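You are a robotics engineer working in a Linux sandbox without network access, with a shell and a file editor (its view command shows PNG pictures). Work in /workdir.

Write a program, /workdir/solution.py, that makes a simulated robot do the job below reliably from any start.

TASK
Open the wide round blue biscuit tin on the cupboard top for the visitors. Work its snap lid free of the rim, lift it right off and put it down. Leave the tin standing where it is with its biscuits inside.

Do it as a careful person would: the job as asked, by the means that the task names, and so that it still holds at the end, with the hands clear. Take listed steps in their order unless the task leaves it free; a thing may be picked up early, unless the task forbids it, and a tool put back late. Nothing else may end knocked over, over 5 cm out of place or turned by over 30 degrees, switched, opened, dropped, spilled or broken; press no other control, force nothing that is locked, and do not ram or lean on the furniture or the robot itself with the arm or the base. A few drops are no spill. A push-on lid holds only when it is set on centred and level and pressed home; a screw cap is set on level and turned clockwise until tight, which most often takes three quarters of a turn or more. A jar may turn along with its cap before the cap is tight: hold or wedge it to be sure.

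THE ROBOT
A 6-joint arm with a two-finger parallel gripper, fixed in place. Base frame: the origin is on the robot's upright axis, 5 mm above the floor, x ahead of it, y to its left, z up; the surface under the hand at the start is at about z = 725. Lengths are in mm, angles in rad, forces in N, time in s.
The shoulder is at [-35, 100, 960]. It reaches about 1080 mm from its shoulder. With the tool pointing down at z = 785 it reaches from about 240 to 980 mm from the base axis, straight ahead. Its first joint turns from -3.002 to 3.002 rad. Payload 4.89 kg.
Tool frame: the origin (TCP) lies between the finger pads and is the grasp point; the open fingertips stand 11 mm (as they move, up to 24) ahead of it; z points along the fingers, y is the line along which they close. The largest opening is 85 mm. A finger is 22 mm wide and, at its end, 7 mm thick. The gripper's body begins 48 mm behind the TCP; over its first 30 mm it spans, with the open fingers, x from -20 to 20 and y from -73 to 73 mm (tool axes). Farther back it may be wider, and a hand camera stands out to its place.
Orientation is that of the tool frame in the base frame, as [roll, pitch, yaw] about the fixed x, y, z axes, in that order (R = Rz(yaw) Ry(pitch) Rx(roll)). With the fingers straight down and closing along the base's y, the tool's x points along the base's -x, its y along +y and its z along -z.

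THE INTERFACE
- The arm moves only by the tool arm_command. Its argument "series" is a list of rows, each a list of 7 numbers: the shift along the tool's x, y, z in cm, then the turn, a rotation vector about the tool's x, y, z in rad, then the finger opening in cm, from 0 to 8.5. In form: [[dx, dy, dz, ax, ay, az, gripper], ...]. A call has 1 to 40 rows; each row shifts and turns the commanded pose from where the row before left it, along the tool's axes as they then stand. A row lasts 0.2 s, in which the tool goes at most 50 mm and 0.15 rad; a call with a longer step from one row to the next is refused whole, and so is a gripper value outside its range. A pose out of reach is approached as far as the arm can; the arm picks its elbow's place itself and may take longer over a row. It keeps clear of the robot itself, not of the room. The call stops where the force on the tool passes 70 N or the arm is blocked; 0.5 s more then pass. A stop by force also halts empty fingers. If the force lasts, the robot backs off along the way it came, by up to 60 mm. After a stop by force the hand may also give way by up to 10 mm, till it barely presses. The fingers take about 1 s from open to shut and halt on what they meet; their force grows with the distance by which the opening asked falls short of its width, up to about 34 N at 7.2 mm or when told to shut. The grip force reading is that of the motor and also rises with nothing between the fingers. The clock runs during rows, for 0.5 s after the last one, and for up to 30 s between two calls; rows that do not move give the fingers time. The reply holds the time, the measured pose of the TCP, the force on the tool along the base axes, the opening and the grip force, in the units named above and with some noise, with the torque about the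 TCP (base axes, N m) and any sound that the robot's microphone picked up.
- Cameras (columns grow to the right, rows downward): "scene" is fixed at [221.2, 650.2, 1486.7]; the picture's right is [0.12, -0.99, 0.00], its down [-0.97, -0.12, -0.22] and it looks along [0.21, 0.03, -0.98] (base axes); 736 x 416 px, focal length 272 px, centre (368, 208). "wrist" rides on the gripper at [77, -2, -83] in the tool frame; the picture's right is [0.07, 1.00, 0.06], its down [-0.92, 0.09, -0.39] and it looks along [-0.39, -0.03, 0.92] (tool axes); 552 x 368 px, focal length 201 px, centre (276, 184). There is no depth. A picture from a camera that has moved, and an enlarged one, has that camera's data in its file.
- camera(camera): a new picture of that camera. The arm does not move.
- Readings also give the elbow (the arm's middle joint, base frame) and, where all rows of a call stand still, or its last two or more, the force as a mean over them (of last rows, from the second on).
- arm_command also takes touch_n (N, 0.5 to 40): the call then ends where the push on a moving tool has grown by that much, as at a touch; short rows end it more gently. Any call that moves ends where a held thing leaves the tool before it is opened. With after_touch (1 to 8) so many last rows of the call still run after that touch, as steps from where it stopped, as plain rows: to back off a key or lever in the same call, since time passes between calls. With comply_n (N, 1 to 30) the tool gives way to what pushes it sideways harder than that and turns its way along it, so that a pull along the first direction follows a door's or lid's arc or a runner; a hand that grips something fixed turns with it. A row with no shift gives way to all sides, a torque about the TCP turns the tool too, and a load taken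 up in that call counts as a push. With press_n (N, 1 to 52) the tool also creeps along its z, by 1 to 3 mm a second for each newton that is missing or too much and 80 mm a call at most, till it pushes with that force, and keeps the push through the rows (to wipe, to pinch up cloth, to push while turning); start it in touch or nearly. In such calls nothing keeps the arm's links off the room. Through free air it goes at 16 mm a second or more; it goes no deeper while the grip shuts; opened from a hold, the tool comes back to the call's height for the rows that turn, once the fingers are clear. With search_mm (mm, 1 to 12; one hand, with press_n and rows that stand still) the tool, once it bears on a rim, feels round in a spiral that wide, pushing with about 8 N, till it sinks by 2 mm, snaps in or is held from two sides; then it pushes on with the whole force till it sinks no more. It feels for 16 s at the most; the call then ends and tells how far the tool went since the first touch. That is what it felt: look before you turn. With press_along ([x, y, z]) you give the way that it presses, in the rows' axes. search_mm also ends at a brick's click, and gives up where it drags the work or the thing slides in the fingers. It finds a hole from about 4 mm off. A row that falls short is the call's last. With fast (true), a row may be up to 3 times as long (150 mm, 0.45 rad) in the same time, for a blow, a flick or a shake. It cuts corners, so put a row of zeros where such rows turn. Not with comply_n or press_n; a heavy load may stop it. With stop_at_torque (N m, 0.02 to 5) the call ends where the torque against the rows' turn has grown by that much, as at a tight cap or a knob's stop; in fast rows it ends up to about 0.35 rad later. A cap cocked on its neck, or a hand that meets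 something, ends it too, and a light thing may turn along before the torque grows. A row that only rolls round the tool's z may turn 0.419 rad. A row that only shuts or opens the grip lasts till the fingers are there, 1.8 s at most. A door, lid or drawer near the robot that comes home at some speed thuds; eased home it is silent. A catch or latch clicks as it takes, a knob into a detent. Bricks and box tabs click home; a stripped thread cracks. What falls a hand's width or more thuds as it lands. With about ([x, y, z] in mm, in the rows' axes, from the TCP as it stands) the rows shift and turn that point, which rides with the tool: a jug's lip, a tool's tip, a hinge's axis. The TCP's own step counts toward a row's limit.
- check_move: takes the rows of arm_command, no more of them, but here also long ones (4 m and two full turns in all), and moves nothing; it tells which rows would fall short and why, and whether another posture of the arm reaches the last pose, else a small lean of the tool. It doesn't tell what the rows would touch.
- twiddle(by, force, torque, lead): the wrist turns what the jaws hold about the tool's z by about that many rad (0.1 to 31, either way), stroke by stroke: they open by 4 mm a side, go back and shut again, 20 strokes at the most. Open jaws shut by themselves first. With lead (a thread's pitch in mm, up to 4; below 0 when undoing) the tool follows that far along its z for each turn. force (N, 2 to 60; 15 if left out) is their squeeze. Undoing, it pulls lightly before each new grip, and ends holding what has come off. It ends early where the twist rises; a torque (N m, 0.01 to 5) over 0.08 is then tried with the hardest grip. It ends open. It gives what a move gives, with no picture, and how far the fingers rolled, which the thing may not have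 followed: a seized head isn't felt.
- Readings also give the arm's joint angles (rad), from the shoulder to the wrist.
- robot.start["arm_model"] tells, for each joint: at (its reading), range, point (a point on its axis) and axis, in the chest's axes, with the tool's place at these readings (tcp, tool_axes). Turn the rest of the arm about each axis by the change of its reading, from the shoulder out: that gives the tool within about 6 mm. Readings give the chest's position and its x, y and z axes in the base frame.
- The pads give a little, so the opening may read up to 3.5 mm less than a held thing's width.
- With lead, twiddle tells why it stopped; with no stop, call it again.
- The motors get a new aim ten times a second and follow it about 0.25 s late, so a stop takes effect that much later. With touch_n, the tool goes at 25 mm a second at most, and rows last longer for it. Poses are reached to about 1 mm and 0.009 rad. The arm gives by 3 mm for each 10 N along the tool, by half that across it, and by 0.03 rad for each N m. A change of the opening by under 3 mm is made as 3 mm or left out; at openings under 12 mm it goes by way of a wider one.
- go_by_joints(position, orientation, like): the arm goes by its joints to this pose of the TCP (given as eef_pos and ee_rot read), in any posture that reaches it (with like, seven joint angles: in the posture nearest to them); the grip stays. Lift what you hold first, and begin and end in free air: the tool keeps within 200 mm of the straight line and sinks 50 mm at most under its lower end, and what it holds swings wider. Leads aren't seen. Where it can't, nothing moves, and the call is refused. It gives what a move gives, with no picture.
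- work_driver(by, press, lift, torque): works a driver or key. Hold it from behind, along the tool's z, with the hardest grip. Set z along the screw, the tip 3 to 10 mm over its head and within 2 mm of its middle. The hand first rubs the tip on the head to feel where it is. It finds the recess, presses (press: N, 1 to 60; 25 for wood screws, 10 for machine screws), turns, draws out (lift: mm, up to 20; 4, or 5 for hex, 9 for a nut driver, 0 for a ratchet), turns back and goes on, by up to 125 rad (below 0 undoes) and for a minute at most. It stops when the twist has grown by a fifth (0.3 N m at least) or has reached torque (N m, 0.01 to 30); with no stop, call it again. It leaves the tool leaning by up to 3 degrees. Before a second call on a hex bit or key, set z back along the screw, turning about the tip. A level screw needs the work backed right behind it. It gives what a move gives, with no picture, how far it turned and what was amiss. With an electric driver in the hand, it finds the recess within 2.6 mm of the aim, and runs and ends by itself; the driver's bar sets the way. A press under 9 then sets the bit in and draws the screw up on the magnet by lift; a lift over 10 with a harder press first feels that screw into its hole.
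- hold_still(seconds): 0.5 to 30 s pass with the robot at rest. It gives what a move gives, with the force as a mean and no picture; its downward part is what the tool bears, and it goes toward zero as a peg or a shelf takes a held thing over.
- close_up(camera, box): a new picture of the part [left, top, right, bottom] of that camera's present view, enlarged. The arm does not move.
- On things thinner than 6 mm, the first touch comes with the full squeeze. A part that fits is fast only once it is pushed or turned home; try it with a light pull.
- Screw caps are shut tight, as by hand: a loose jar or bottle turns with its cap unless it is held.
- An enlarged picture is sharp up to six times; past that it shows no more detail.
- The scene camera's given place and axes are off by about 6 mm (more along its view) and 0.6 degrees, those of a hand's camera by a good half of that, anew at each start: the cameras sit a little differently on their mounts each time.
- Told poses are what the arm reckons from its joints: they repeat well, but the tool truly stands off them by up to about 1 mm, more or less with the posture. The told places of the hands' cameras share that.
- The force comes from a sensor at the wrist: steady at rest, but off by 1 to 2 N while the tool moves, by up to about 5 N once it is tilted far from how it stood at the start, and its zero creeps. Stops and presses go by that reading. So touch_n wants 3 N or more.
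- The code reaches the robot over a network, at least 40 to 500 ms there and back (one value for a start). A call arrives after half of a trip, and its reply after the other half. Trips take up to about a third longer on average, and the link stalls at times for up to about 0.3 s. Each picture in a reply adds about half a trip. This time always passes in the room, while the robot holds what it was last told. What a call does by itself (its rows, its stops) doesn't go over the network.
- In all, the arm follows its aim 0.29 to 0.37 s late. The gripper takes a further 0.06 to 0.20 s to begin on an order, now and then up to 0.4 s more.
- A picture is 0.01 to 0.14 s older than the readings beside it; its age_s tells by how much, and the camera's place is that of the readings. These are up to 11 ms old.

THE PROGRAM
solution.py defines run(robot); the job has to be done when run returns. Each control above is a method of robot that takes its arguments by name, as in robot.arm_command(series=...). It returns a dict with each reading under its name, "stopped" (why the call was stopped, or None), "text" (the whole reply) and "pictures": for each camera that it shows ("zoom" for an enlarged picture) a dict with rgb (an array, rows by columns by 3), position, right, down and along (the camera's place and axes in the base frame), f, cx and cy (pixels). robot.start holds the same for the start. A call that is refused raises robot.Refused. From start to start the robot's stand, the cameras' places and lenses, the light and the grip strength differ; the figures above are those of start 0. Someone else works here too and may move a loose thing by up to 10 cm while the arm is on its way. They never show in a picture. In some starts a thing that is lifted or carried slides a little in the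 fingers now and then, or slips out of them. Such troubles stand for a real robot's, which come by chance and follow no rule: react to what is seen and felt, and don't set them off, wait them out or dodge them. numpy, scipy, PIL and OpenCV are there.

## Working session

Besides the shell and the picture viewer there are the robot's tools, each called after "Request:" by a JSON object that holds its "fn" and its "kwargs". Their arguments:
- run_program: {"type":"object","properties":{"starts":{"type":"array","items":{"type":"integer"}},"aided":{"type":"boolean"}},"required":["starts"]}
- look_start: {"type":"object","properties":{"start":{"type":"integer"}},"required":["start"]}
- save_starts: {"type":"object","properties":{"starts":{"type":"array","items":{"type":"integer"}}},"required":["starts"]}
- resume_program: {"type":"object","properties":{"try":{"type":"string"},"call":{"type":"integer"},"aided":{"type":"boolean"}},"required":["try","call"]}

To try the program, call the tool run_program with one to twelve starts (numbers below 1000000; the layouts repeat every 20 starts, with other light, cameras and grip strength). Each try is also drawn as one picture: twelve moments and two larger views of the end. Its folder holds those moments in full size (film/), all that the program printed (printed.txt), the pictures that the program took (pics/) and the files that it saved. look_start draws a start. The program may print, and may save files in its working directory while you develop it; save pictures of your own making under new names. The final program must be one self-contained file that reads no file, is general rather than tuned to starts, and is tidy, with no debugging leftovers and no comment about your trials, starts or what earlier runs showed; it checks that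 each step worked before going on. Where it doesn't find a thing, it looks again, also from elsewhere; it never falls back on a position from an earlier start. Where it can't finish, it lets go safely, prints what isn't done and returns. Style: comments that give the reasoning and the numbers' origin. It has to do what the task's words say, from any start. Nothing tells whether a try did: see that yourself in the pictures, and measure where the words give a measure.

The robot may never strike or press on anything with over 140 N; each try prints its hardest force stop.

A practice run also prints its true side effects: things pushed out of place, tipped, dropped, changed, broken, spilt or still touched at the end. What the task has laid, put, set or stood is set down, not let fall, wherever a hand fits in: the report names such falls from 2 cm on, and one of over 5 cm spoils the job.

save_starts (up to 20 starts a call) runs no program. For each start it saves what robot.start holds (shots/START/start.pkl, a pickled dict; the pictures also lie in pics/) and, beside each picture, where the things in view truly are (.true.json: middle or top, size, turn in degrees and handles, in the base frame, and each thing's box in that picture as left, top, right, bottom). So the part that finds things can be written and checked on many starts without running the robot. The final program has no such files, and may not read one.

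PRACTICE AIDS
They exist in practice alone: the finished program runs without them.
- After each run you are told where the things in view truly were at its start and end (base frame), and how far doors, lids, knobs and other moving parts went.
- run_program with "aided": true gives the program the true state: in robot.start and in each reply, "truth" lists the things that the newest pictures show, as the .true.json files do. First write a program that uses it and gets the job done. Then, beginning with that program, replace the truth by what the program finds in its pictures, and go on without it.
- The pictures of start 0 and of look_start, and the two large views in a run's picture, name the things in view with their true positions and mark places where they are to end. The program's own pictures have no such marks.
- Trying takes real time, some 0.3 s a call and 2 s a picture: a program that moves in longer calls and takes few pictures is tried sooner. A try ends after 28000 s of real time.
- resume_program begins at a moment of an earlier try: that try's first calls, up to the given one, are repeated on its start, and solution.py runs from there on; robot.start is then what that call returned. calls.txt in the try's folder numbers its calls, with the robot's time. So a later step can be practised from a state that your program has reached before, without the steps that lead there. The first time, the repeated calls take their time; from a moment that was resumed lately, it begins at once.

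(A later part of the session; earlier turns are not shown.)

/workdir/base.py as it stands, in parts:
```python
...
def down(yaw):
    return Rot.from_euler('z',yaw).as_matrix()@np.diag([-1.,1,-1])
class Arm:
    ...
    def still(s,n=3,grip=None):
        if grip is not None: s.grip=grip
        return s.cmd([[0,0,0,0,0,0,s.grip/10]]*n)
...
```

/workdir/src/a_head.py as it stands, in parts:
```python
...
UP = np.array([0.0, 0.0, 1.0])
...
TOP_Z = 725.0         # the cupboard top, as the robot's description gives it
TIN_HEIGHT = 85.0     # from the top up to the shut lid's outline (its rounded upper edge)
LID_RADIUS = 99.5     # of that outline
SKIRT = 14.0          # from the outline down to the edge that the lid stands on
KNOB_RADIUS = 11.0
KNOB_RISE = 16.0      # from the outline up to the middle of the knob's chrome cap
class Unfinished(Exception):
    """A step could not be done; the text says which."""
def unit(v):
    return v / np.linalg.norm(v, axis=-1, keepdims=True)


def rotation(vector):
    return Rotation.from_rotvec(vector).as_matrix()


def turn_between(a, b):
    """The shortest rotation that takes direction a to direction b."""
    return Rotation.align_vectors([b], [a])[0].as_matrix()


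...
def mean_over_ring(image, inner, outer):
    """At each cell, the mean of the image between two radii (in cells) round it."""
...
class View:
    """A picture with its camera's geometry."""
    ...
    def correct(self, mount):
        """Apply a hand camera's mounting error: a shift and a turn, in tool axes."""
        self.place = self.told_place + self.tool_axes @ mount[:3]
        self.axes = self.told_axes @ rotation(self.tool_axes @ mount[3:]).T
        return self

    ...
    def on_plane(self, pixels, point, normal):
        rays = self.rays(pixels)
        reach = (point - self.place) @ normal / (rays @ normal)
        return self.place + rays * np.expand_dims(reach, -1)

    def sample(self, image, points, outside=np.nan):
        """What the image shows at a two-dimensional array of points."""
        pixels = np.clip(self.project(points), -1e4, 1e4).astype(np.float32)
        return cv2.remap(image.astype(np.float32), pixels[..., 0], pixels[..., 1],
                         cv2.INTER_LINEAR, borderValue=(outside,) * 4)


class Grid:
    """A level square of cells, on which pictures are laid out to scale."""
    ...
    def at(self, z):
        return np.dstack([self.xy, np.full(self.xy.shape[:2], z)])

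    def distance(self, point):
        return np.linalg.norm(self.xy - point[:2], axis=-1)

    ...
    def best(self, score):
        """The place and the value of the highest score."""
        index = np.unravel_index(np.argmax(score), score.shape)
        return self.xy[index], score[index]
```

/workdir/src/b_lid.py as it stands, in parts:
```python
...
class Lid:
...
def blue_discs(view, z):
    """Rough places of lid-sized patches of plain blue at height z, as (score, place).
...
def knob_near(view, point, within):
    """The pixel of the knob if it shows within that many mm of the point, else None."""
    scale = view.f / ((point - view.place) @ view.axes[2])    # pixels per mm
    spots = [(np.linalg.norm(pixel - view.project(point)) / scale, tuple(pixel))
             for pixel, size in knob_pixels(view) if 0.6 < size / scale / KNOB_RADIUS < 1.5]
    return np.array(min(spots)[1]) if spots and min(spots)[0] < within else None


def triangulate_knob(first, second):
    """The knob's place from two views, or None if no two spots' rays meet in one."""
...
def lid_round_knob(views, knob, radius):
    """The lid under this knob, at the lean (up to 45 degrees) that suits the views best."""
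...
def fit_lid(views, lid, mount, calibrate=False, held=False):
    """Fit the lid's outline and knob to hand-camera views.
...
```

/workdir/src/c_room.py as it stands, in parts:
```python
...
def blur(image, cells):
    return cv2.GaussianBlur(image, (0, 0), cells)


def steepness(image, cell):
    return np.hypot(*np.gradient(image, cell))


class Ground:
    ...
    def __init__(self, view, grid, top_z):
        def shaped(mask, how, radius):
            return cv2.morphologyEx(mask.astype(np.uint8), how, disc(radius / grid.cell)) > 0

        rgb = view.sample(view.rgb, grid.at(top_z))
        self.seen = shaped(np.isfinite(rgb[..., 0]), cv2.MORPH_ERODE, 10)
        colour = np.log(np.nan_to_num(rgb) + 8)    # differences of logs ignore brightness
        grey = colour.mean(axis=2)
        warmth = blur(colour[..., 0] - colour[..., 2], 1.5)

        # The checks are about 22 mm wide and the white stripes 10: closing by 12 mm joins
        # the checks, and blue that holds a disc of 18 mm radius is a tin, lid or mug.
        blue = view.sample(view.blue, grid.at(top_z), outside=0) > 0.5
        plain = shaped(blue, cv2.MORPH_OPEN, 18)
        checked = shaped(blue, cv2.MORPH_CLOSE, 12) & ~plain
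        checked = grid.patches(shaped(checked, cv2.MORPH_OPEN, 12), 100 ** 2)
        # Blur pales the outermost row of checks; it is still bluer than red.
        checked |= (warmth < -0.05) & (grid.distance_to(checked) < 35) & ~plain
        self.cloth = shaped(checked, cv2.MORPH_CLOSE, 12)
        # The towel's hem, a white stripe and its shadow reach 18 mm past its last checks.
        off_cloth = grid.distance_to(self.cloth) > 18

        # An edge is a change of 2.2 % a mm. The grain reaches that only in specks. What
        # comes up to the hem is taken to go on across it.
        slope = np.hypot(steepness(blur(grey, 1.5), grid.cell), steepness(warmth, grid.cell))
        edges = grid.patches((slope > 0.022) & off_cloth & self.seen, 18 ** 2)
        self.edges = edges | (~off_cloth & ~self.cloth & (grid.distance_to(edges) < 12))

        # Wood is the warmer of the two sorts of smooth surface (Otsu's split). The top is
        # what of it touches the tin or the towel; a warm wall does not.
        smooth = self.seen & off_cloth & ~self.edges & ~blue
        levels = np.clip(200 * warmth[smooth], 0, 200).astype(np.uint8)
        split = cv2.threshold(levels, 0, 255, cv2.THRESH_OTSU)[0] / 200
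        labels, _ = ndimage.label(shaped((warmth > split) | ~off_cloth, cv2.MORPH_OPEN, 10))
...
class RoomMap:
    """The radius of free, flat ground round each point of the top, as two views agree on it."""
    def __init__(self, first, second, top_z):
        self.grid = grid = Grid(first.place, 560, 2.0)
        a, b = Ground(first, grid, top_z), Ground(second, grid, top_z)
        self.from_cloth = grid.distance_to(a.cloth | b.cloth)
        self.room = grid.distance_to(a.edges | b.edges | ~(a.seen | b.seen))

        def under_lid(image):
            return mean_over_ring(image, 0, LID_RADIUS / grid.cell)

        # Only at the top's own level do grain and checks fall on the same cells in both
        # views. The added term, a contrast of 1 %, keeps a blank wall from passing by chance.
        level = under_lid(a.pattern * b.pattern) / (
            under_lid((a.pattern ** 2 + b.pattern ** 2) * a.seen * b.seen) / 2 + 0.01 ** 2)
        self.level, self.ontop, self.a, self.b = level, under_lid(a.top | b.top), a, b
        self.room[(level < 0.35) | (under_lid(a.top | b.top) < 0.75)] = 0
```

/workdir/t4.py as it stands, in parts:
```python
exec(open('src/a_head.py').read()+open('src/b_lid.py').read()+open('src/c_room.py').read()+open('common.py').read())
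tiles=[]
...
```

View /workdir/v.png

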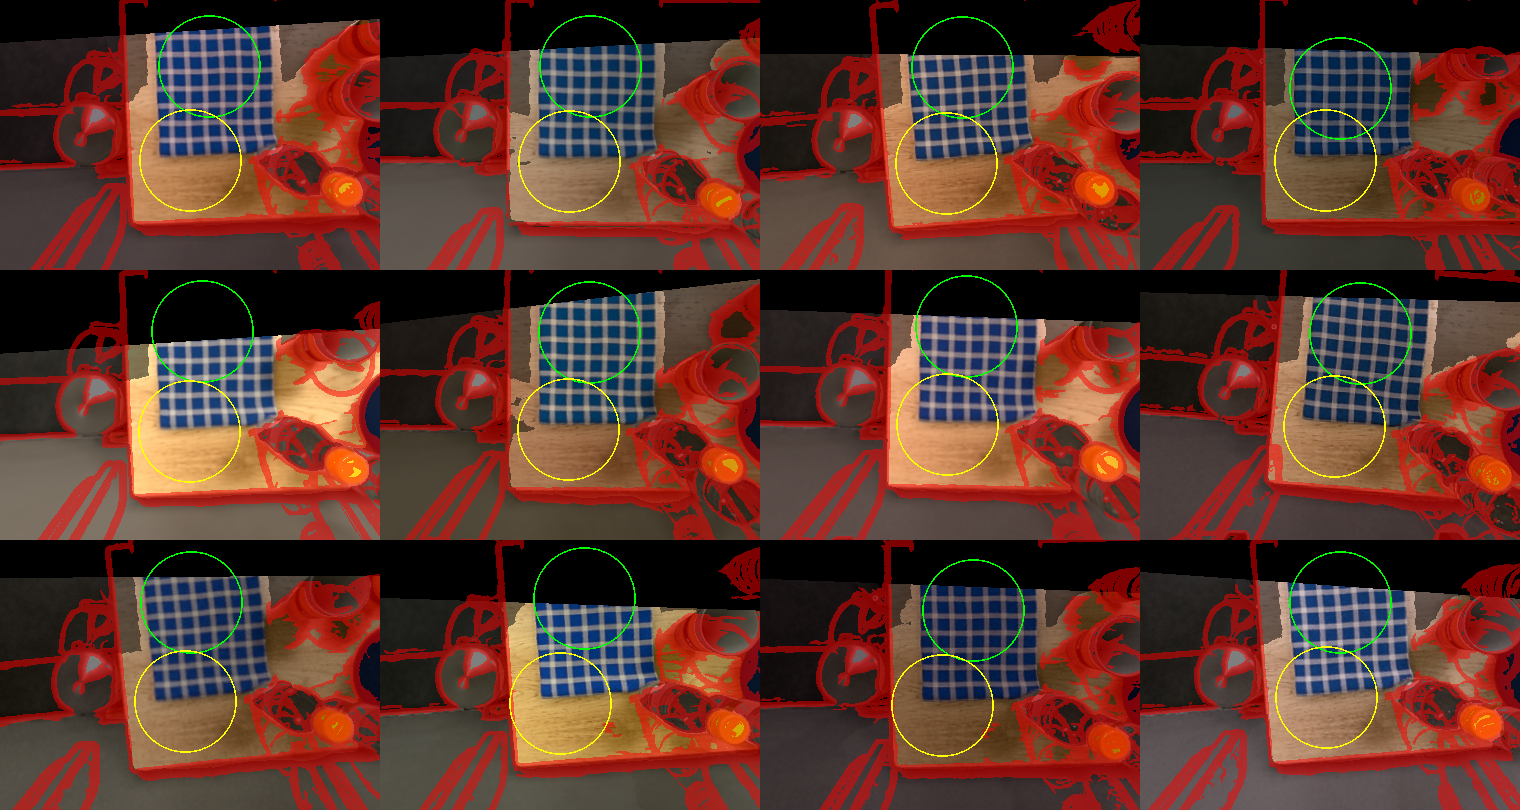

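```bash
cd /workdir; python3 - <<'E'
s=open('src/c_room.py').read()
s=s.replace('''        self.seen = shaped(np.isfinite(rgb[..., 0]), cv2.MORPH_ERODE, 10)
''','''        self.seen = shaped(np.isfinite(rgb[..., 0]) & view.clear_of_fingers(grid.at(top_z)),
                           cv2.MORPH_ERODE, 10)
''')
s=s.replace('''        slope = np.hypot(steepness(blur(grey, 1.5), grid.cell), steepness(warmth, grid.cell))
''','''        slope = np.hypot(steepness(blur(cv2.medianBlur(grey, 5), 1.2), grid.cell),
                         steepness(warmth, grid.cell))
''')
s=s.replace("warmth = blur(colour[..., 0] - colour[..., 2], 1.5)","warmth = blur(cv2.medianBlur(colour[..., 0] - colour[..., 2], 5), 1.2)")
s=s.replace('''        self.level, self.ontop, self.a, self.b = level, under_lid(a.top | b.top), a, b
''','')
s=s.rstrip()+'''

    def roomiest(self):
        """The point with the most room, and that room."""
        return self.grid.best(self.room)

    def roomiest_on_wood(self):
        """The same among points off the towel, where a lid comes to bear on the top itself."""
        # Smoothing picks the middle of a stretch that is all equally roomy.
        xy, _ = self.grid.best((self.room + blur(self.room, 8)) * (self.from_cloth > 8))
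        return xy, self.room[self.grid.distance(xy) == 0][0]


'''
s=s.replace("under_lid(a.top | b.top) < 0.75)] = 0","under_lid(a.top | b.top) < 0.75)] = 0\n        self.room[grid.distance(np.zeros(2)) > 950] = 0    # beyond the upright hand's reach")
open('src/c_room.py','w').write(s)
s=open('src/a_head.py').read()
s=s.replace('''    def sample(self, image''','''    def clear_of_fingers(self, points):
        """Which points a hand camera sees past the line of the open fingertips."""
        local = (points - self.place) @ self.tool_axes
        # The tips' near edge lies 66 mm across and 94 mm ahead of the camera; 10 mm are spare.
        return -local[..., 0] < local[..., 2] * 56 / 94

    def sample(self, image''')
open('src/a_head.py','w').write(s)
E
cat > src/d_arm.py <<'E'
# ------------------------------------------------------------------- the arm

REST = (np.zeros(3), np.zeros(3))


def outward(place):
    """The level direction from the robot toward a place."""
    return unit(np.array([place[0], place[1], 0.0]))


def stretch(place, axes):
    """Shoulder to wrist for a pose of the tool; the straight arm spans 817 mm.

    From the arm's model: the first joint's axis meets the shoulder's at (60, 0, 960),
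    the hand lies 133 mm beside the arm's plane, and the wrist is 242 mm behind the TCP
    and 100 mm to the robot's side of the tool's axis.
    """
    lean = np.arcsin(axes[:, 2] @ outward(place))
    x, y, z = place - 242 * axes[:, 2] - [60, 0, 960]
    in_plane = np.sqrt(max(x * x + y * y - 133 ** 2, 0))
    return np.hypot(in_plane - 100 * np.cos(lean), z - 100 * np.sin(lean))


def hand_axes(place, twist=0.0, lean=0.0):
    """Tool axes with the fingers down and, at no twist, the camera on the robot's side.

    High over the far tin an upright hand is out of reach. So the fingers lean outward,
    which draws the wrist in, as far as it takes to keep the elbow a little bent.
    """
    out = outward(place)
    upright = rotation((np.arctan2(out[1], out[0]) + twist) * UP) @ np.diag([-1.0, 1.0, -1.0])
    for angle in np.arange(lean, 0.8, 0.02):
        axes = rotation(angle * np.cross(out, UP)) @ upright
        if stretch(place, axes) < 805:
            return axes
    raise Unfinished("the place is out of the arm's reach")


class Arm:
    """Straight moves in the base frame, and the newest readings."""

    def __init__(self, robot):
        self.robot = robot
        self.reply = robot.start
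        self.asked_opening = 85.0

    @property
    def place(self):
        return np.array(self.reply["eef_pos"], float)

    @property
    def axes(self):
        return Rotation.from_euler("xyz", self.reply["ee_rot"]).as_matrix()

    @property
    def opening(self):
        return self.reply["opening"]

    def send(self, steps, **options):
        """Run rows of (shift in mm, turn), 40 to a call, until one call is stopped."""
        rows = [[float(v) for v in (*np.divide(shift, 10), *turn, self.asked_opening / 10)]
                for shift, turn in steps]
        for first in range(0, len(rows), 40):
            self.reply = self.robot.arm_command(series=rows[first:first + 40], **options)
            if self.reply["stopped"]:
                break

    def move(self, place, axes=None, speed=220.0, touch=None):
        """Go straight toward a pose at up to speed (mm/s); True if the tool got there.

        Quick moves ease in and out, so that a held lid is not jerked. Two rows of rest
        follow, as the arm lags and pictures and readings want it still.
        """
        start = self.axes
        shift = np.asarray(place, float) - self.place
        turn = Rotation.from_matrix(start.T @ (start if axes is None else axes)).as_rotvec()
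        turn_a_row = min(0.14, max(0.02, speed / 1500))
        rows = max(np.linalg.norm(shift) / (0.2 * speed), np.linalg.norm(turn) / turn_a_row, 1)
        if speed > 30:
            done = (1 - np.cos(np.linspace(0, np.pi, int(np.ceil(rows * np.pi / 2)) + 1))) / 2
        else:
            done = np.linspace(0, 1, int(np.ceil(rows)) + 1)
        steps = [((start @ rotation(a * turn)).T @ shift * (b - a), turn * (b - a))
                 for a, b in zip(done, done[1:])]
        self.send(steps + [REST] * 2, **({"touch_n": touch} if touch else {}))
        # A move that falls short of reach is not told as a stop, so the place is checked too.
        return not self.reply["stopped"] and np.linalg.norm(self.place - place) < 5

    def set_fingers(self, opening):
        self.asked_opening = opening
        self.send([REST] * 2)

    def load(self):
        """The downward force on the tool at rest; differences are good to about 0.5 N."""
        self.reply = self.robot.hold_still(seconds=0.8)
        return -self.reply.get("mean force", self.reply["contact_force"])[2]


E
cat > src/e_job.py <<'E'
# ------------------------------------------------------------------- the job

LOOK_HEIGHT = 355.0   # TCP over the top when looking: the tips clear the bottles by 120 mm
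CARRY_HEIGHT = 285.0  # lid over the top: bottles of 216 mm, the skirt, and 55 mm for a sag
ROUND_KNOB = 40.0     # finger opening that passes the knob with 9 mm a side
TOUCH_HEIGHT = 26.7   # TCP over the outline when, so opened, the tips meet the lid's face
GRIP_HEIGHT = TOUCH_HEIGHT + 3    # the tips come 1.5 mm further forward as they shut
LID_LOAD = 3.0        # N; the lid alone weighs about 1.4, so more means that the tin hangs on
SPARE_ROOM = 10.0     # round a lid on the map, whose edges are drawn some 7 mm too wide


class Slipped(Exception):
    """The lid has left the fingers."""


class Job:
    def __init__(self, robot):
        self.robot = robot
        self.arm = Arm(robot)
        self.mount = np.zeros(6)    # the hand camera's mounting error
        self.top_z = TOP_Z
        self.radius = LID_RADIUS
        self.tin = None             # the shut lid's centre, once it has been touched
        self.in_hand = None         # the held lid, in the tool's frame
        self.surveys = []           # pairs of views of places for the lid

    def run(self):
        views, knob = self.find_tin()
        self.top_z = knob[2] - KNOB_RISE - TIN_HEIGHT
        self.survey(views)
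        for _ in range(6):
            lid = self.measure_lid(knob)
            if lid is not None and self.grip(lid):
                try:
                    self.work_free()
                    self.put_down()
                    break
                except Slipped:
                    print("The lid slipped out of the fingers; looking for it again.")
                    knob = self.arm.place
            knob = self.find_knob_again(knob)
        else:
            raise Unfinished("the knob could not be gripped and kept hold of")
        self.check_result()

    # -- moving and looking

    def go(self, place, axes=None, speed=220.0):
        """A move through free air, which has to arrive."""
        for _ in range(2):
            arrived = self.arm.move(place, axes, speed)
            self.check_hold()
            if arrived:
                return
            if np.linalg.norm(self.arm.reply["contact_force"]) > 10 or "force" in str(
                    self.arm.reply["stopped"]):
                break
        raise Unfinished("the arm was stopped or fell short on its way")

    def rise(self):
        """Take the empty hand straight up to where nothing is in its way, and open it."""
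        place = np.array([*self.arm.place[:2], self.top_z + LOOK_HEIGHT])
        if self.arm.place[2] < place[2] - 20:
            self.go(place, self.reachable(place, self.arm.axes))
        self.arm.asked_opening = 85.0

    @staticmethod
    def reachable(place, axes):
        return axes if stretch(place, axes) < 810 else hand_axes(place)

    def look(self):
        picture = self.robot.camera(camera="wrist")["pictures"]["wrist"]
        return View(picture, self.arm.axes).correct(self.mount)

    def look_from(self, xy, lean=0.0):
        self.rise()
        place = np.array([xy[0], xy[1], self.top_z + LOOK_HEIGHT])
        self.go(place, hand_axes(place, lean=lean))
        return self.look()

    def look_twice(self, xy, lean=0.0):
        """Two views from 90 mm apart, over a point."""
        aside = 45 * np.cross(UP, outward(xy))[:2]
        return [self.look_from(xy[:2] + side * aside, lean) for side in (1, -1)]

    # -- finding the tin and a place for its lid

    def find_tin(self):
        """Two views from over the tin, and its knob's place.

        The scene camera only tells which way to look first, as it also sees the robot's
        blue caps. The hand looks that way from near the robot, where no wall is, and goes
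        out only to what it has seen itself. Failing that, it scans the robot's front.
        """
        lid_z = TOP_Z + TIN_HEIGHT
        scene = View(self.robot.start["pictures"]["scene"])
        hints = [place for _, place in blue_discs(scene, lid_z) if place[0] > 0]
        x, y, _ = (hints + [self.arm.place])[0]
        for turn in (0.0, 0.5, 1.0, 0.25, -0.5, -1.0):
            bearing = np.clip(np.arctan2(y, x) + turn, -1.0, np.pi / 2)
            view = self.look_from(500 * np.array([np.cos(bearing), np.sin(bearing)]), lean=0.5)
            for _, place in blue_discs(view, lid_z):
                views = self.look_twice(place - 40 * outward(place))
                knob = triangulate_knob(*views)
                if knob is not None:
                    return views, knob
        raise Unfinished("the blue tin was not found")

    def find_knob_again(self, near):
        """Look for the lid where it was last known, then from nearer and to both sides."""
        out = outward(near)
        aside = np.cross(UP, out)
        for offset in (-40 * out, -160 * out, -200 * out - 130 * aside, -200 * out + 130 * aside):
            knob = triangulate_knob(*self.look_twice(near + offset))
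            if knob is not None and knob[2] > self.top_z:
                return knob
        raise Unfinished("the lid's knob is nowhere to be seen on the cupboard")

    def survey(self, views):
        """Look at the widest gap on the top from above, and then at the best bare part of it."""
        gap, room = RoomMap(*views, self.top_z).roomiest()
        # From afar, tall things hide part of a gap; so one that looks too small may do.
        for side in (-1, 1):
            if room < 0.8 * self.radius:
                here = views[0].place
                there = 0.75 * rotation(0.3 * side * UP) @ here
                gap, room = RoomMap(*self.look_twice(there, lean=0.2), self.top_z).roomiest()
        if room >= 0.8 * self.radius:
            self.surveys = [self.look_twice(gap, lean=0.25)]
            bare, room = RoomMap(*self.surveys[0], self.top_z).roomiest_on_wood()
            if room >= 0.9 * self.radius:
                self.surveys.append(self.look_twice(bare - 20 * outward(bare)[:2], lean=0.1))
        if not self.spots():
            raise Unfinished("there is no room to put the lid down, so it was left on")

    def spots(self):
        """Places for the lid, best first: one where it bears on the wood, then the roomiest."""
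        maps = [RoomMap(*(view.correct(self.mount) for view in pair), self.top_z)
                for pair in self.surveys]
        found = [m.roomiest_on_wood() for m in maps[1:]] + [m.roomiest() for m in maps[:1]]
        return [xy for xy, room in found if room >= self.radius + SPARE_ROOM]

    # -- taking the lid off

    def measure_lid(self, knob):
        """The lid's pose from close by, or None if it is not (or did not stay) there.

        The first time, the hand turns through 100 degrees between the views. The camera's
        mounting error turns with it while the lid does not, which tells the two apart.
        The hand stays within the lid's outline, where nothing else can stand.
        """
        first_time = self.tin is None
        views = [self.look_from(knob)]
        pixel = knob_near(views[0], knob, 20)
        if pixel is None:
            return None
        knob = views[0].on_plane(pixel, knob, UP)
        close = knob + 95 * UP
        for twist in (-1.8, -0.9, 0.0) if first_time else (-0.9, 0.0):
            self.go(close, hand_axes(close, twist))
            views.append(self.look())
            if knob_near(views[-1], knob, 20) is None:
                return None
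        lid = lid_round_knob(views, knob, self.radius)
        lid, mount, share = fit_lid(views, lid, self.mount, calibrate=first_time)
        if share < (0.6 if first_time else 0.3):
            return None
        self.mount, self.radius = mount, lid.radius
        return lid

    def grip(self, lid):
        """Take the knob between the fingertips; True if it is held."""
        arm = self.arm
        # The lean that the top of the lift needs is taken now, so that the lid stays level.
        lifted = np.array([*lid.centre[:2], self.top_z + CARRY_HEIGHT + GRIP_HEIGHT])
        axes = turn_between(UP, lid.normal) @ hand_axes(lifted)
        # Leaning, the pads still have to meet the knob's head, 15 mm ahead of the TCP,
        # and one corner of the 22 mm wide tips comes lower.
        sine = np.linalg.norm(np.cross(axes[:, 2], lid.normal))
        corner = 11 * sine - 7 * (1 - np.sqrt(1 - sine ** 2))
        touching = lid.centre + (TOUCH_HEIGHT - 15 + corner) * lid.normal - 15 * axes[:, 2]
        spare = (GRIP_HEIGHT - TOUCH_HEIGHT) * lid.normal

        arm.asked_opening = ROUND_KNOB
        self.go(touching + 40 * lid.normal, axes, speed=100)
        if knob_near(self.look(), lid.knob, 4) is None:
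            return False
        if not arm.move(touching + 16 * lid.normal, axes, speed=25, touch=4):
            return False
        if self.tin is None:
            # No turn of the hand shows the camera's error along the tool (up to 10 mm);
            # a light touch on the shut lid does.
            if arm.move(touching - 14 * lid.normal, axes, speed=5, touch=3):
                return False
            error = (arm.place - touching)[2]
            self.mount[2] -= error
            lid, touching = replace(lid, centre=lid.centre + error * UP), touching + error * UP
            self.tin = lid.centre
            self.top_z = lid.centre[2] - TIN_HEIGHT * lid.radius / LID_RADIUS
            arm.move(touching + spare, axes, speed=10)
        else:
            arm.move(touching + spare, axes, speed=8, touch=3)

        arm.set_fingers(2 * KNOB_RADIUS + 5)    # close in first, so the pads don't strike it
        arm.set_fingers(0.0)
        if not self.knob_between_fingers():
            arm.set_fingers(ROUND_KNOB)
            return False
        self.hold(lid)
        return True

    def knob_between_fingers(self):
        return 1.2 * KNOB_RADIUS < self.arm.opening < 2.6 * KNOB_RADIUS

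    def hold(self, lid):
        axes = self.arm.axes
        self.in_hand = Lid((lid.centre - self.arm.place) @ axes, lid.normal @ axes, lid.radius)

    @property
    def held(self):
        """The held lid, in the base frame."""
        lid, axes = self.in_hand, self.arm.axes
        return Lid(self.arm.place + axes @ lid.centre, axes @ lid.normal, lid.radius)

    def check_hold(self):
        if self.in_hand is not None and not self.knob_between_fingers():
            self.in_hand = None
            self.arm.set_fingers(ROUND_KNOB)
            raise Slipped

    def look_at_held(self):
        """See how the lid sits in the fingers now: the round knob lets it swivel."""
        lid, _, share = fit_lid([self.look()], self.held, self.mount, held=True)
        if share > 0.3:    # the fingers hide a quarter, and blue behind it some more
            self.hold(lid)
        else:
            self.arm.send([REST] * 3)
            self.check_hold()

    def work_free(self):
        """Pull the lid out of its snap and clear of the rim, with the tin staying down.

        A pull of 6 mm parts the snap against the tin's own weight. If the tin comes along
        instead, it is set back, the lid is rocked in its seat, and the next pull is brisker.
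        """
        arm = self.arm
        seat, axes, normal = arm.place, arm.axes, self.held.normal
        for speed in (5, 15, 30, 60):
            arm.move(seat + 6 * normal, axes, speed)
            if arm.load() - self.empty_load < LID_LOAD:
                # Slowly while the skirt still overlaps the rim, and weigh once more above it.
                arm.move(seat + (SKIRT + 6) * normal, axes, speed=15)
                load = arm.load() - self.empty_load
                self.check_hold()
                if load < LID_LOAD:
                    return
            self.check_hold()
            arm.move(seat, axes, speed=10)
            for axis in ([1, 0, 0], [-1, 0, 0], [0, 1, 0], [0, -1, 0], [0, 0, 0]):
                arm.move(seat, axes @ rotation(0.03 * np.array(axis)), speed=10)
        raise Unfinished("the lid does not come out of its snap without lifting the tin")

    # -- putting the lid down

    def carry(self, xy, height, speed=130.0):
        """Bring the held lid, level, to that height of its outline over the top."""
        centre = np.array([xy[0], xy[1], self.top_z + height])
        axes = turn_between(self.held.normal, UP) @ self.arm.axes
        axes = self.reachable(centre - axes @ self.in_hand.centre, axes)
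        self.go(centre - axes @ self.in_hand.centre, axes, speed)
        self.look_at_held()

    def put_down(self):
        for spot in self.spots():
            self.carry(self.held.centre, CARRY_HEIGHT)
            self.carry(spot, CARRY_HEIGHT)
            if self.lower(spot, SKIRT):
                self.let_go()
                return
        raise Unfinished("no place was free for the lid")

    def lower(self, xy, height):
        """Lower the lid until it is borne; True if that is at the height expected."""
        self.carry(xy, height + 130, speed=100)
        for _ in range(3):
            self.carry(xy, height + 30, speed=70)
            if self.held.tilt > 0.05:
                self.carry(xy, height + 25, speed=50)
            sink = self.held.centre[2] - (self.top_z + height) + 10
            borne = not self.arm.move(self.arm.place - sink * UP, speed=10, touch=5)
            self.check_hold()
            self.look_at_held()
            # The towel under it adds up to 6 mm, and the heights are good to about 4.
            if borne and self.held.centre[2] < self.top_z + height + 11:
                return True
        return False

    def let_go(self):
        """Open just past the knob, so that no fingertip scrapes the lid, and draw back."""
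        self.left_at, self.in_hand = self.held, None
        self.arm.set_fingers(2 * KNOB_RADIUS + 12)
        self.go(self.arm.place + 30 * UP, speed=60)
        self.rise()

    def check_result(self):
        """See that the lid lies flat where it was left, and the tin stands open in its place."""
        view = self.look()
        if knob_near(view, self.left_at.knob, 20) is None:
            raise Unfinished("the lid is off, but is not seen where it was set down")
        view = self.look_from(self.tin)
        grid = Grid(self.tin, 200, 2.0)
        mouth = grid.at(self.tin[2])
        if view.sample(view.blue, mouth, outside=0)[grid.distance(self.tin) < 70].mean() > 0.5:
            raise Unfinished("the tin still looks shut")
        edges = steepness(view.sample(view.blueness, mouth, outside=0), grid.cell)
        r = self.radius / grid.cell
        rim, _ = grid.best(mean_over_ring(np.sqrt(edges), r - 2, r + 1))
        if np.linalg.norm(rim - self.tin[:2]) > 20:
            raise Unfinished("the lid is off and set down, but the tin is not seen in its place")
        print("The tin stands open in its place, and its lid lies on the cupboard top.")

    def give_up(self):
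        """Leave things safe: a lid still held goes back onto the tin, and the hand goes up."""
        if self.in_hand is not None:
            seat = self.tin[2] - self.top_z
            if np.linalg.norm(self.held.centre - self.tin) > 10:
                self.carry(self.held.centre, CARRY_HEIGHT)
                self.carry(self.tin, CARRY_HEIGHT)
                self.lower(self.tin, seat)
            self.let_go()
        self.rise()


def run(robot):
    job = Job(robot)
    try:
        job.run()
    except (Unfinished, robot.Refused) as trouble:
        print(f"Not done: {trouble}.")
        try:
            job.give_up()
        except (Unfinished, Slipped, robot.Refused):
            print("The hand could not be cleared either, and stays where it is.")
E
python3 - <<'E'
s=open('/workdir/src/e_job.py').read()
s=s.replace("""        arm.set_fingers(2 * KNOB_RADIUS + 5) ""","""        self.empty_load = arm.load()
        arm.set_fingers(2 * KNOB_RADIUS + 5) """)
s=s.replace("""        self.surveys = []  ""","""        self.left_at = None         # the lid as it was let go
        self.empty_load = 0.0       # the force sensor's zero, taken just before gripping
        self.surveys = []  """)
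open('/workdir/src/e_job.py','w').write(s)
E
cat > dbg.py <<'E'


# ---- debug wrapper (development only)
import pickle as _pk
_run=run
_LOG=[]
def _note(*a): _LOG.append(('note',a,None))
def _wrap(owner,name):
    f=getattr(owner,name) if not isinstance(owner,dict) else owner[name]
    def g(*a,**k):
        r=f(*a,**k)
        with np.printoptions(precision=3,suppress=True,linewidth=200): _note(name,repr(r))
        return r
    if isinstance(owner,dict): owner[name]=g
    else: setattr(owner,name,g)
for _n in('fit_lid','triangulate_knob','blue_discs','knob_near'): _wrap(globals(),_n)
for _n in('spots','grip','lower','work_free'): _wrap(Job,_n)
for _n in('roomiest','roomiest_on_wood'): _wrap(RoomMap,_n)
class _Spy:
    def __init__(s,r): s._r=r; s.start=r.start; s.Refused=r.Refused; _LOG.append(('start',{},r.start))
    def __getattr__(s,n):
        def f(**k):
            r=getattr(s._r,n)(**k); _LOG.append((n,k,r)); return r
        return f
def run(robot):
    try: _run(_Spy(robot))
    finally: _pk.dump(_LOG,open('log.pkl','wb'))
E
cat > build.sh <<'E'
cat src/a_head.py src/b_lid.py src/c_room.py src/d_arm.py src/e_job.py "$@" > solution.py; python3 -c "import ast;ast.parse(open('solution.py').read())"
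E
cat > showlog.py <<'E'
import pickle,sys
L=pickle.load(open(sys.argv[1]+'/log.pkl','rb')); i=0
lo=int(sys.argv[2]) if len(sys.argv)>2 else 0; hi=int(sys.argv[3]) if len(sys.argv)>3 else 999
for n,k,l in L:
    if n not in('note','start'): i+=1
    if not lo<=i<=hi: continue
    if n=='note':
        if k[0]!='knob_near' or k[1]=='None': print('      ',k[0],k[1].replace('array','').replace('np.float64','').replace('np.float32','').replace('  ',' ')[:230])
    elif 'eef_pos' in l:
        extra=[x[:90] for x in l['text'].split('\n') if not x.startswith(('time','eef_pos','ee_rot','contact_force','torque','opening','gripper_force','joint','elbow','chest','mean'))]
        print(i,l['time'],l['eef_pos'],'F',l['contact_force'],'o',l['opening'],*extra)
E
sh build.sh dbg.py
```

```text
(no output)
```

Request:
{"fn": "run_program", "kwargs": {"starts": [7], "aided": true}}

```text
start 7: the program ran to its end; ended at 95 s after 54 calls; force stops 0; side effects: none; picture: runs/008_start7/film.png
truly, at the start (base frame, mm): biscuit tin middle [572.0, 724.0, 776.0], turned -89.0 degrees; paper cup middle [365.0, 611.0, 790.0], turned -166.0 degrees; paper cup middle [310.0, 748.0, 790.0], turned -94.0 degrees; tea towel middle [422.0, 342.0, 736.0], its own corners [[252.0, 451.0, 731.0], [254.0, 447.0, 734.0], [260.0, 448.0, 738.0], [265.0, 448.0, 740.0]], 27% lying open; paper cup middle [488.0, 544.0, 790.0], turned -35.0 degrees
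truly, at the end (base frame, mm): biscuit tin middle [572.0, 724.0, 776.0], turned -89.0 degrees; lid middle [644.0, 575.0, 944.0], turned -79.0 degrees; lid middle [607.0, 915.0, 841.0], turned -89.0 degrees; water bottle middle [644.0, 575.0, 840.0], turned -79.0 degrees; biscuit middle [623.0, 741.0, 748.0], turned -124.0 degrees; biscuit middle [541.0, 680.0, 748.0], turned 17.0 degrees; biscuit middle [571.0, 778.0, 748.0], turned -77.0 degrees; biscuit middle [520.0, 740.0, 748.0], turned -30.0 degrees; biscuit middle [606.0, 677.0, 741.0], turned -171.0 degrees; biscuit middle [538.0, 677.0, 741.0], turned 142.0 degrees; biscuit middle [516.0, 741.0, 741.0], turned 95.0 degrees; paper cup middle [488.0, 544.0, 790.0], turned -35.0 degrees; tea tin middle [607.0, 915.0, 790.0], turned -89.0 degrees; paper cup middle [365.0, 611.0, 790.0], turned -166.0 degrees; paper cup middle [310.0, 748.0, 790.0], turned -94.0 degrees; teaspoon middle [413.0, 903.0, 741.0], turned -27.0 degrees
The tin stands open in its place, and its lid lies on the cupboard top.
```

```bash
cd /workdir && ls && wc -l src/*.py && cat build.sh dbg.py && cat src/a_head.py src/b_lid.py
```

```text
base.py
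build.sh
common.py
dbg.py
dump.py
e1.py
e2.py
e3.py
e4.py
m0.png
m10.png
mont.py
pics
runs
shots
showlog.py
solution.py
src
start0
t1.py
t2.py
t3.py
t4.py
tools.py
v.png
  143 src/a_head.py
  184 src/b_lid.py
   90 src/c_room.py
   98 src/d_arm.py
  346 src/e_job.py
  861 total
cat src/a_head.py src/b_lid.py src/c_room.py src/d_arm.py src/e_job.py "$@" > solution.py; python3 -c "import ast;ast.parse(open('solution.py').read())"


# ---- debug wrapper (development only)
import pickle as _pk
_run=run
_LOG=[]
def _note(*a): _LOG.append(('note',a,None))
def _wrap(owner,name):
    f=getattr(owner,name) if not isinstance(owner,dict) else owner[name]
    def g(*a,**k):
        r=f(*a,**k)
        with np.printoptions(precision=3,suppress=True,linewidth=200): _note(name,repr(r))
        return r
    if isinstance(owner,dict): owner[name]=g
    else: setattr(owner,name,g)
for _n in('fit_lid','triangulate_knob','blue_discs','knob_near'): _wrap(globals(),_n)
for _n in('spots','grip','lower','work_free'): _wrap(Job,_n)
for _n in('roomiest','roomiest_on_wood'): _wrap(RoomMap,_n)
class _Spy:
    def __init__(s,r): s._r=r; s.start=r.start; s.Refused=r.Refused; _LOG.append(('start',{},r.start))
    def __getattr__(s,n):
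        def f(**k):
            r=getattr(s._r,n)(**k); _LOG.append((n,k,r)); return r
        return f
def run(robot):
    try: _run(_Spy(robot))
    finally: _pk.dump(_LOG,open('log.pkl','wb'))
"""Take the snap lid off the blue biscuit tin and set it down on the cupboard top.

The lid is far wider than the jaws, so it is handled by the knob in its middle.
Lengths are in mm, angles in rad and forces in N; the frame is the base frame
unless a comment says otherwise.
"""
from dataclasses import dataclass, replace

import cv2
import numpy as np
from scipy import ndimage
from scipy.optimize import least_squares
from scipy.spatial.transform import Rotation

UP = np.array([0.0, 0.0, 1.0])

# Nominal sizes. They only seed the searches: the lid's place and radius and the
# top's height are measured anew by the hand camera and by touch.
TOP_Z = 725.0         # the cupboard top, as the robot's description gives it
TIN_HEIGHT = 85.0     # from the top up to the shut lid's outline (its rounded upper edge)
LID_RADIUS = 99.5     # of that outline
SKIRT = 14.0          # from the outline down to the edge that the lid stands on
KNOB_RADIUS = 11.0
KNOB_RISE = 16.0      # from the outline up to the middle of the knob's chrome cap


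class Unfinished(Exception):
    """A step could not be done; the text says which."""


def unit(v):
    return v / np.linalg.norm(v, axis=-1, keepdims=True)


def rotation(vector):
    return Rotation.from_rotvec(vector).as_matrix()


def turn_between(a, b):
    """The shortest rotation that takes direction a to direction b."""
    return Rotation.align_vectors([b], [a])[0].as_matrix()


def disc(radius):
    """A round kernel; the radius is in cells."""
    r = int(np.ceil(radius))
    return (np.hypot(*np.mgrid[-r:r + 1, -r:r + 1]) <= radius).astype(np.uint8)


def mean_over_ring(image, inner, outer):
    """At each cell, the mean of the image between two radii (in cells) round it."""
    r = int(np.ceil(outer))
    distance = np.hypot(*np.mgrid[-r:r + 1, -r:r + 1])
    kernel = ((distance >= inner) & (distance <= outer)).astype(np.float32)
    return cv2.filter2D(image.astype(np.float32), -1, kernel / kernel.sum(),
                        borderType=cv2.BORDER_CONSTANT)


# ------------------------------------------------------------------ pictures

class View:
    """A picture with its camera's geometry."""

    def __init__(self, picture, tool_axes=None):
        self.rgb = np.asarray(picture["rgb"], np.float32)
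        self.f = picture["f"]
        # Array indices count from the first pixel's middle, cx and cy from its corner.
        self.middle = np.array([picture["cx"], picture["cy"]]) - 0.5
        self.told_place = np.array(picture["position"], float)
        self.told_axes = np.array([picture[k] for k in ("right", "down", "along")], float)
        self.tool_axes = tool_axes
        self.place, self.axes = self.told_place, self.told_axes
        red, green, blue = np.moveaxis(cv2.GaussianBlur(self.rgb, (0, 0), 0.7), 2, 0)
        # Blue less red is high on the tin and about zero or below on wood, walls, chrome
        # and the black fingers. It mixes linearly, so edges are found between pixels.
        self.blueness = blue - red
        # Ratios hold in any brightness; the added 6 keeps grain in the dark from passing.
        self.blue = (blue > 1.45 * red + 6) & (blue > 1.12 * green)

    def correct(self, mount):
        """Apply a hand camera's mounting error: a shift and a turn, in tool axes."""
        self.place = self.told_place + self.tool_axes @ mount[:3]
        self.axes = self.told_axes @ rotation(self.tool_axes @ mount[3:]).T
        return self

    def project(self, points):
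        """Pixels (column, row) of points; far outside for those behind the camera."""
        local = (points - self.place) @ self.axes.T
        depth = local[..., 2:]
        pixels = self.middle + self.f * local[..., :2] / np.maximum(depth, 1.0)
        return np.where(depth > 1.0, pixels, -1e4)

    def rays(self, pixels):
        flat = (pixels - self.middle) / self.f
        return unit(flat @ self.axes[:2] + self.axes[2])

    def on_plane(self, pixels, point, normal):
        rays = self.rays(pixels)
        reach = (point - self.place) @ normal / (rays @ normal)
        return self.place + rays * np.expand_dims(reach, -1)

    def clear_of_fingers(self, points):
        """Which points a hand camera sees past the line of the open fingertips."""
        local = (points - self.place) @ self.tool_axes
        # The tips' near edge lies 66 mm across and 94 mm ahead of the camera; 10 mm are spare.
        return -local[..., 0] < local[..., 2] * 56 / 94

    def sample(self, image, points, outside=np.nan):
        """What the image shows at a two-dimensional array of points."""
        pixels = np.clip(self.project(points), -1e4, 1e4).astype(np.float32)
        return cv2.remap(image.astype(np.float32), pixels[..., 0], pixels[..., 1],
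                         cv2.INTER_LINEAR, borderValue=(outside,) * 4)


class Grid:
    """A level square of cells, on which pictures are laid out to scale."""

    def __init__(self, centre, half_width, cell):
        steps = np.arange(-half_width, half_width + cell, cell)
        self.cell = cell
        self.xy = np.stack(np.meshgrid(centre[0] + steps, centre[1] + steps, indexing="ij"), -1)

    def at(self, z):
        return np.dstack([self.xy, np.full(self.xy.shape[:2], z)])

    def distance(self, point):
        return np.linalg.norm(self.xy - point[:2], axis=-1)

    def distance_to(self, mask):
        return self.cell * cv2.distanceTransform((~mask).astype(np.uint8), cv2.DIST_L2,
                                                 cv2.DIST_MASK_PRECISE)

    def patches(self, mask, least_area):
        """The mask without its patches of less than that many square mm."""
        labels, _ = ndimage.label(mask, np.ones((3, 3)))
        return mask & (np.bincount(labels.ravel())[labels] * self.cell ** 2 >= least_area)

    def best(self, score):
        """The place and the value of the highest score."""
        index = np.unravel_index(np.argmax(score), score.shape)
        return self.xy[index], score[index]


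# ------------------------------------------------------------ finding the lid

@dataclass
class Lid:
    centre: np.ndarray    # the middle of its outline
    normal: np.ndarray
    radius: float = LID_RADIUS

    @property
    def knob(self):
        return self.centre + KNOB_RISE * self.normal

    @property
    def tilt(self):
        return float(np.arccos(np.clip(self.normal[2], -1, 1)))

    def spokes(self, count):
        angles = np.linspace(0, 2 * np.pi, count, endpoint=False)
        flat = np.stack([np.cos(angles), np.sin(angles), np.zeros(count)], -1)
        return flat @ turn_between(UP, self.normal).T


def blue_discs(view, z):
    """Rough places of lid-sized patches of plain blue at height z, as (score, place).

    The checked towel is only about half blue and the mug is too small. Blue that goes
    on past the lid's size counts against a patch, and a spot in its middle (the knob)
    counts for it: that ranks the robot's own blue caps below the tin.
    """
    grid = Grid((0, 0), 1150, 5.0)    # all that the arm can reach
    blue = view.sample(view.blue, grid.at(z), outside=0)
    r = LID_RADIUS / grid.cell
    filled = mean_over_ring(blue, 0.3 * r, 0.9 * r)
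    score = (filled - 0.6 * mean_over_ring(blue, 1.15 * r, 1.5 * r)
             + 0.5 * np.minimum(1 - mean_over_ring(blue, 0, 0.25 * r), 0.2))
    score[filled < 0.72] = 0
    found = []
    for _ in range(3):
        xy, value = grid.best(score)
        if value < 0.5:
            break
        found.append((float(value), np.array([*xy, z])))
        score[grid.distance(xy) < 2 * LID_RADIUS] = 0
    return found


def knob_pixels(view):
    """The middles of compact spots that lie in plain blue, as the chrome knob does."""
    count, labels, stats, middles = cv2.connectedComponentsWithStats(
        (~view.blue).astype(np.uint8), connectivity=4)
    rows, columns = np.indices(labels.shape)
    found = []
    for i in range(1, count):
        width, height, area = stats[i, 2:]
        size = max(width, height) / 2
        # The knob's size in the picture when it is from 700 to 70 mm away.
        if not (1 / 700 < size / (view.f * KNOB_RADIUS) < 1 / 70
                and min(width, height) > 0.8 * size and area > 0.5 * width * height):
            continue
        distance = np.hypot(columns - middles[i, 0], rows - middles[i, 1])
        if view.blue[(distance > 1.4 * size) & (distance < 3.5 * size)].mean() > 0.85:
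            found.append((middles[i], size))
    return found


def knob_near(view, point, within):
    """The pixel of the knob if it shows within that many mm of the point, else None."""
    scale = view.f / ((point - view.place) @ view.axes[2])    # pixels per mm
    spots = [(np.linalg.norm(pixel - view.project(point)) / scale, tuple(pixel))
             for pixel, size in knob_pixels(view) if 0.6 < size / scale / KNOB_RADIUS < 1.5]
    return np.array(min(spots)[1]) if spots and min(spots)[0] < within else None


def triangulate_knob(first, second):
    """The knob's place from two views, or None if no two spots' rays meet in one."""
    best, least = None, 6.0    # the mounting error lets rays miss by a few mm
    for pixel_a, size in knob_pixels(first):
        for pixel_b, _ in knob_pixels(second):
            a, b = first.rays(pixel_a), second.rays(pixel_b)
            s, t = np.linalg.lstsq(np.stack([a, -b], 1), second.place - first.place,
                                   rcond=None)[0]
            on_a, on_b = first.place + s * a, second.place + t * b
            miss = np.linalg.norm(on_a - on_b)
            radius = size * s * (a @ first.axes[2]) / first.f
            if miss < least and 0.6 < radius / KNOB_RADIUS < 1.5:
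                best, least = (on_a + on_b) / 2, miss
    return best


def lid_round_knob(views, knob, radius):
    """The lid under this knob, at the lean (up to 45 degrees) that suits the views best."""
    def fit(lid):
        spokes = lid.spokes(48)[:, None]
        score = -0.05 * lid.tilt    # level, where the pictures leave it open
        for view in views:
            blue = view.sample(view.blue, lid.centre + spokes * radii, outside=0.5)
            score += (1.5 * blue[:, :2].mean() - blue[:, 2].mean()) / len(views)
        return score

    radii = radius * np.array([[0.75], [0.95], [1.06]])
    slopes = np.arange(-0.7, 0.71, 0.07)
    normals = [np.array([x, y, np.sqrt(1 - x * x - y * y)])
               for x in slopes for y in slopes if np.hypot(x, y) < 0.71]
    return max((Lid(knob - KNOB_RISE * n, n, radius) for n in normals), key=fit)


SPOKES = 120


def outline_pixels(view, lid, span):
    """Where the blue ends along spokes of the lid, within span mm of its expected edge."""
    pixel = np.linalg.norm(lid.centre - view.place) / view.f    # about one pixel, in mm
    side = 8    # samples, four pixels: beyond the blur of an edge
    step = pixel / 2
    count = int(span / step) + side + 1
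    radii = lid.radius + step * np.arange(-count, count + 1)
    spokes = lid.spokes(SPOKES)
    points = lid.centre + spokes[:, None] * radii[:, None]
    blueness = view.sample(view.blueness, points)
    blue = view.sample(view.blue, points, outside=0) > 0.5
    edges = []
    for spoke, values, is_blue in zip(spokes, blueness, blue):
        ends = [k for k in np.flatnonzero(is_blue[:-1] & ~is_blue[1:])
                if side <= k < len(radii) - side - 1 and is_blue[k - side:k].all()]
        if not ends:
            continue
        k = min(ends, key=lambda end: abs(end - count))
        window = values[k - side:k + side + 2]
        drops = np.maximum(-np.diff(window), 0) ** 2
        if np.isfinite(drops).all() and drops.sum() > 0:
            offset = drops @ np.arange(-side, side + 1) / drops.sum() + 0.5
            edges.append(lid.centre + spoke * (radii[k] + step * offset))
    return view.project(np.reshape(edges, (-1, 3)))


def fit_lid(views, lid, mount, calibrate=False, held=False):
    """Fit the lid's outline and knob to hand-camera views.

    With calibrate, the radius and the camera's mounting error are fitted too, which
    takes views with the hand turned different ways. A held lid's knob is half hidden,
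    so it is instead taken to be near where it was gripped.
    Returns the lid, the mounting error and, for the worst view, the share of the
    outline that was found where the fit has it.
    """
    seed, lean = lid, turn_between(UP, lid.normal)
    knobs = [None if held else knob_near(view, seed.knob, 20) for view in views]

    def unpack(x):
        normal = lean @ unit(np.array([x[3], x[4], 1.0]))
        radius, error = (x[5], x[6:]) if calibrate else (seed.radius, mount)
        for view in views:
            view.correct(error)
        return Lid(seed.knob + x[:3] - KNOB_RISE * normal, normal, radius), error

    def misses(view, pixels, lid):
        """How far outline pixels lie off the lid's edge, in pixels."""
        spokes = unit(view.on_plane(pixels, lid.centre, lid.normal) - lid.centre)
        edge = view.project(lid.centre + lid.radius * spokes)
        outward = unit(view.project(lid.centre + (lid.radius + 1) * spokes) - edge)
        return np.sum((pixels - edge) * outward, axis=-1)

    def residuals(x):
        lid, error = unpack(x)
        # The square root of a Cauchy loss: fingers, towel checks and the tin's own side
        # give false edges, which must not pull on the fit.
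        off = np.concatenate([misses(v, p, lid) for v, p in zip(views, outlines)])
        parts = [np.sign(off) * scale * np.sqrt(np.log1p((off / scale) ** 2))]
        parts += [1.5 * (view.project(lid.knob) - pixel)
                  for view, pixel in zip(views, knobs) if pixel is not None]
        parts.append(x[:3] / (2.0 if held else 50.0))
        if calibrate:
            # The mount is told to about 3.5 mm and 0.006 rad; edges are good to 0.5 pixel.
            parts.append(0.5 * error / np.repeat([3.5, 0.006], 3))
        return np.concatenate(parts)

    x = np.concatenate([np.zeros(5), [seed.radius], mount]) if calibrate else np.zeros(5)
    for span, scale in ((25, 4.0), (12, 1.5), (5, 0.7)):
        outlines = [outline_pixels(view, unpack(x)[0], span) for view in views]
        x = least_squares(residuals, x, x_scale="jac", max_nfev=30).x
    lid, error = unpack(x)
    share = min(np.sum(np.abs(misses(v, p, lid)) < 1.5) for v, p in zip(views, outlines))
    return lid, error, share / SPOKES
```

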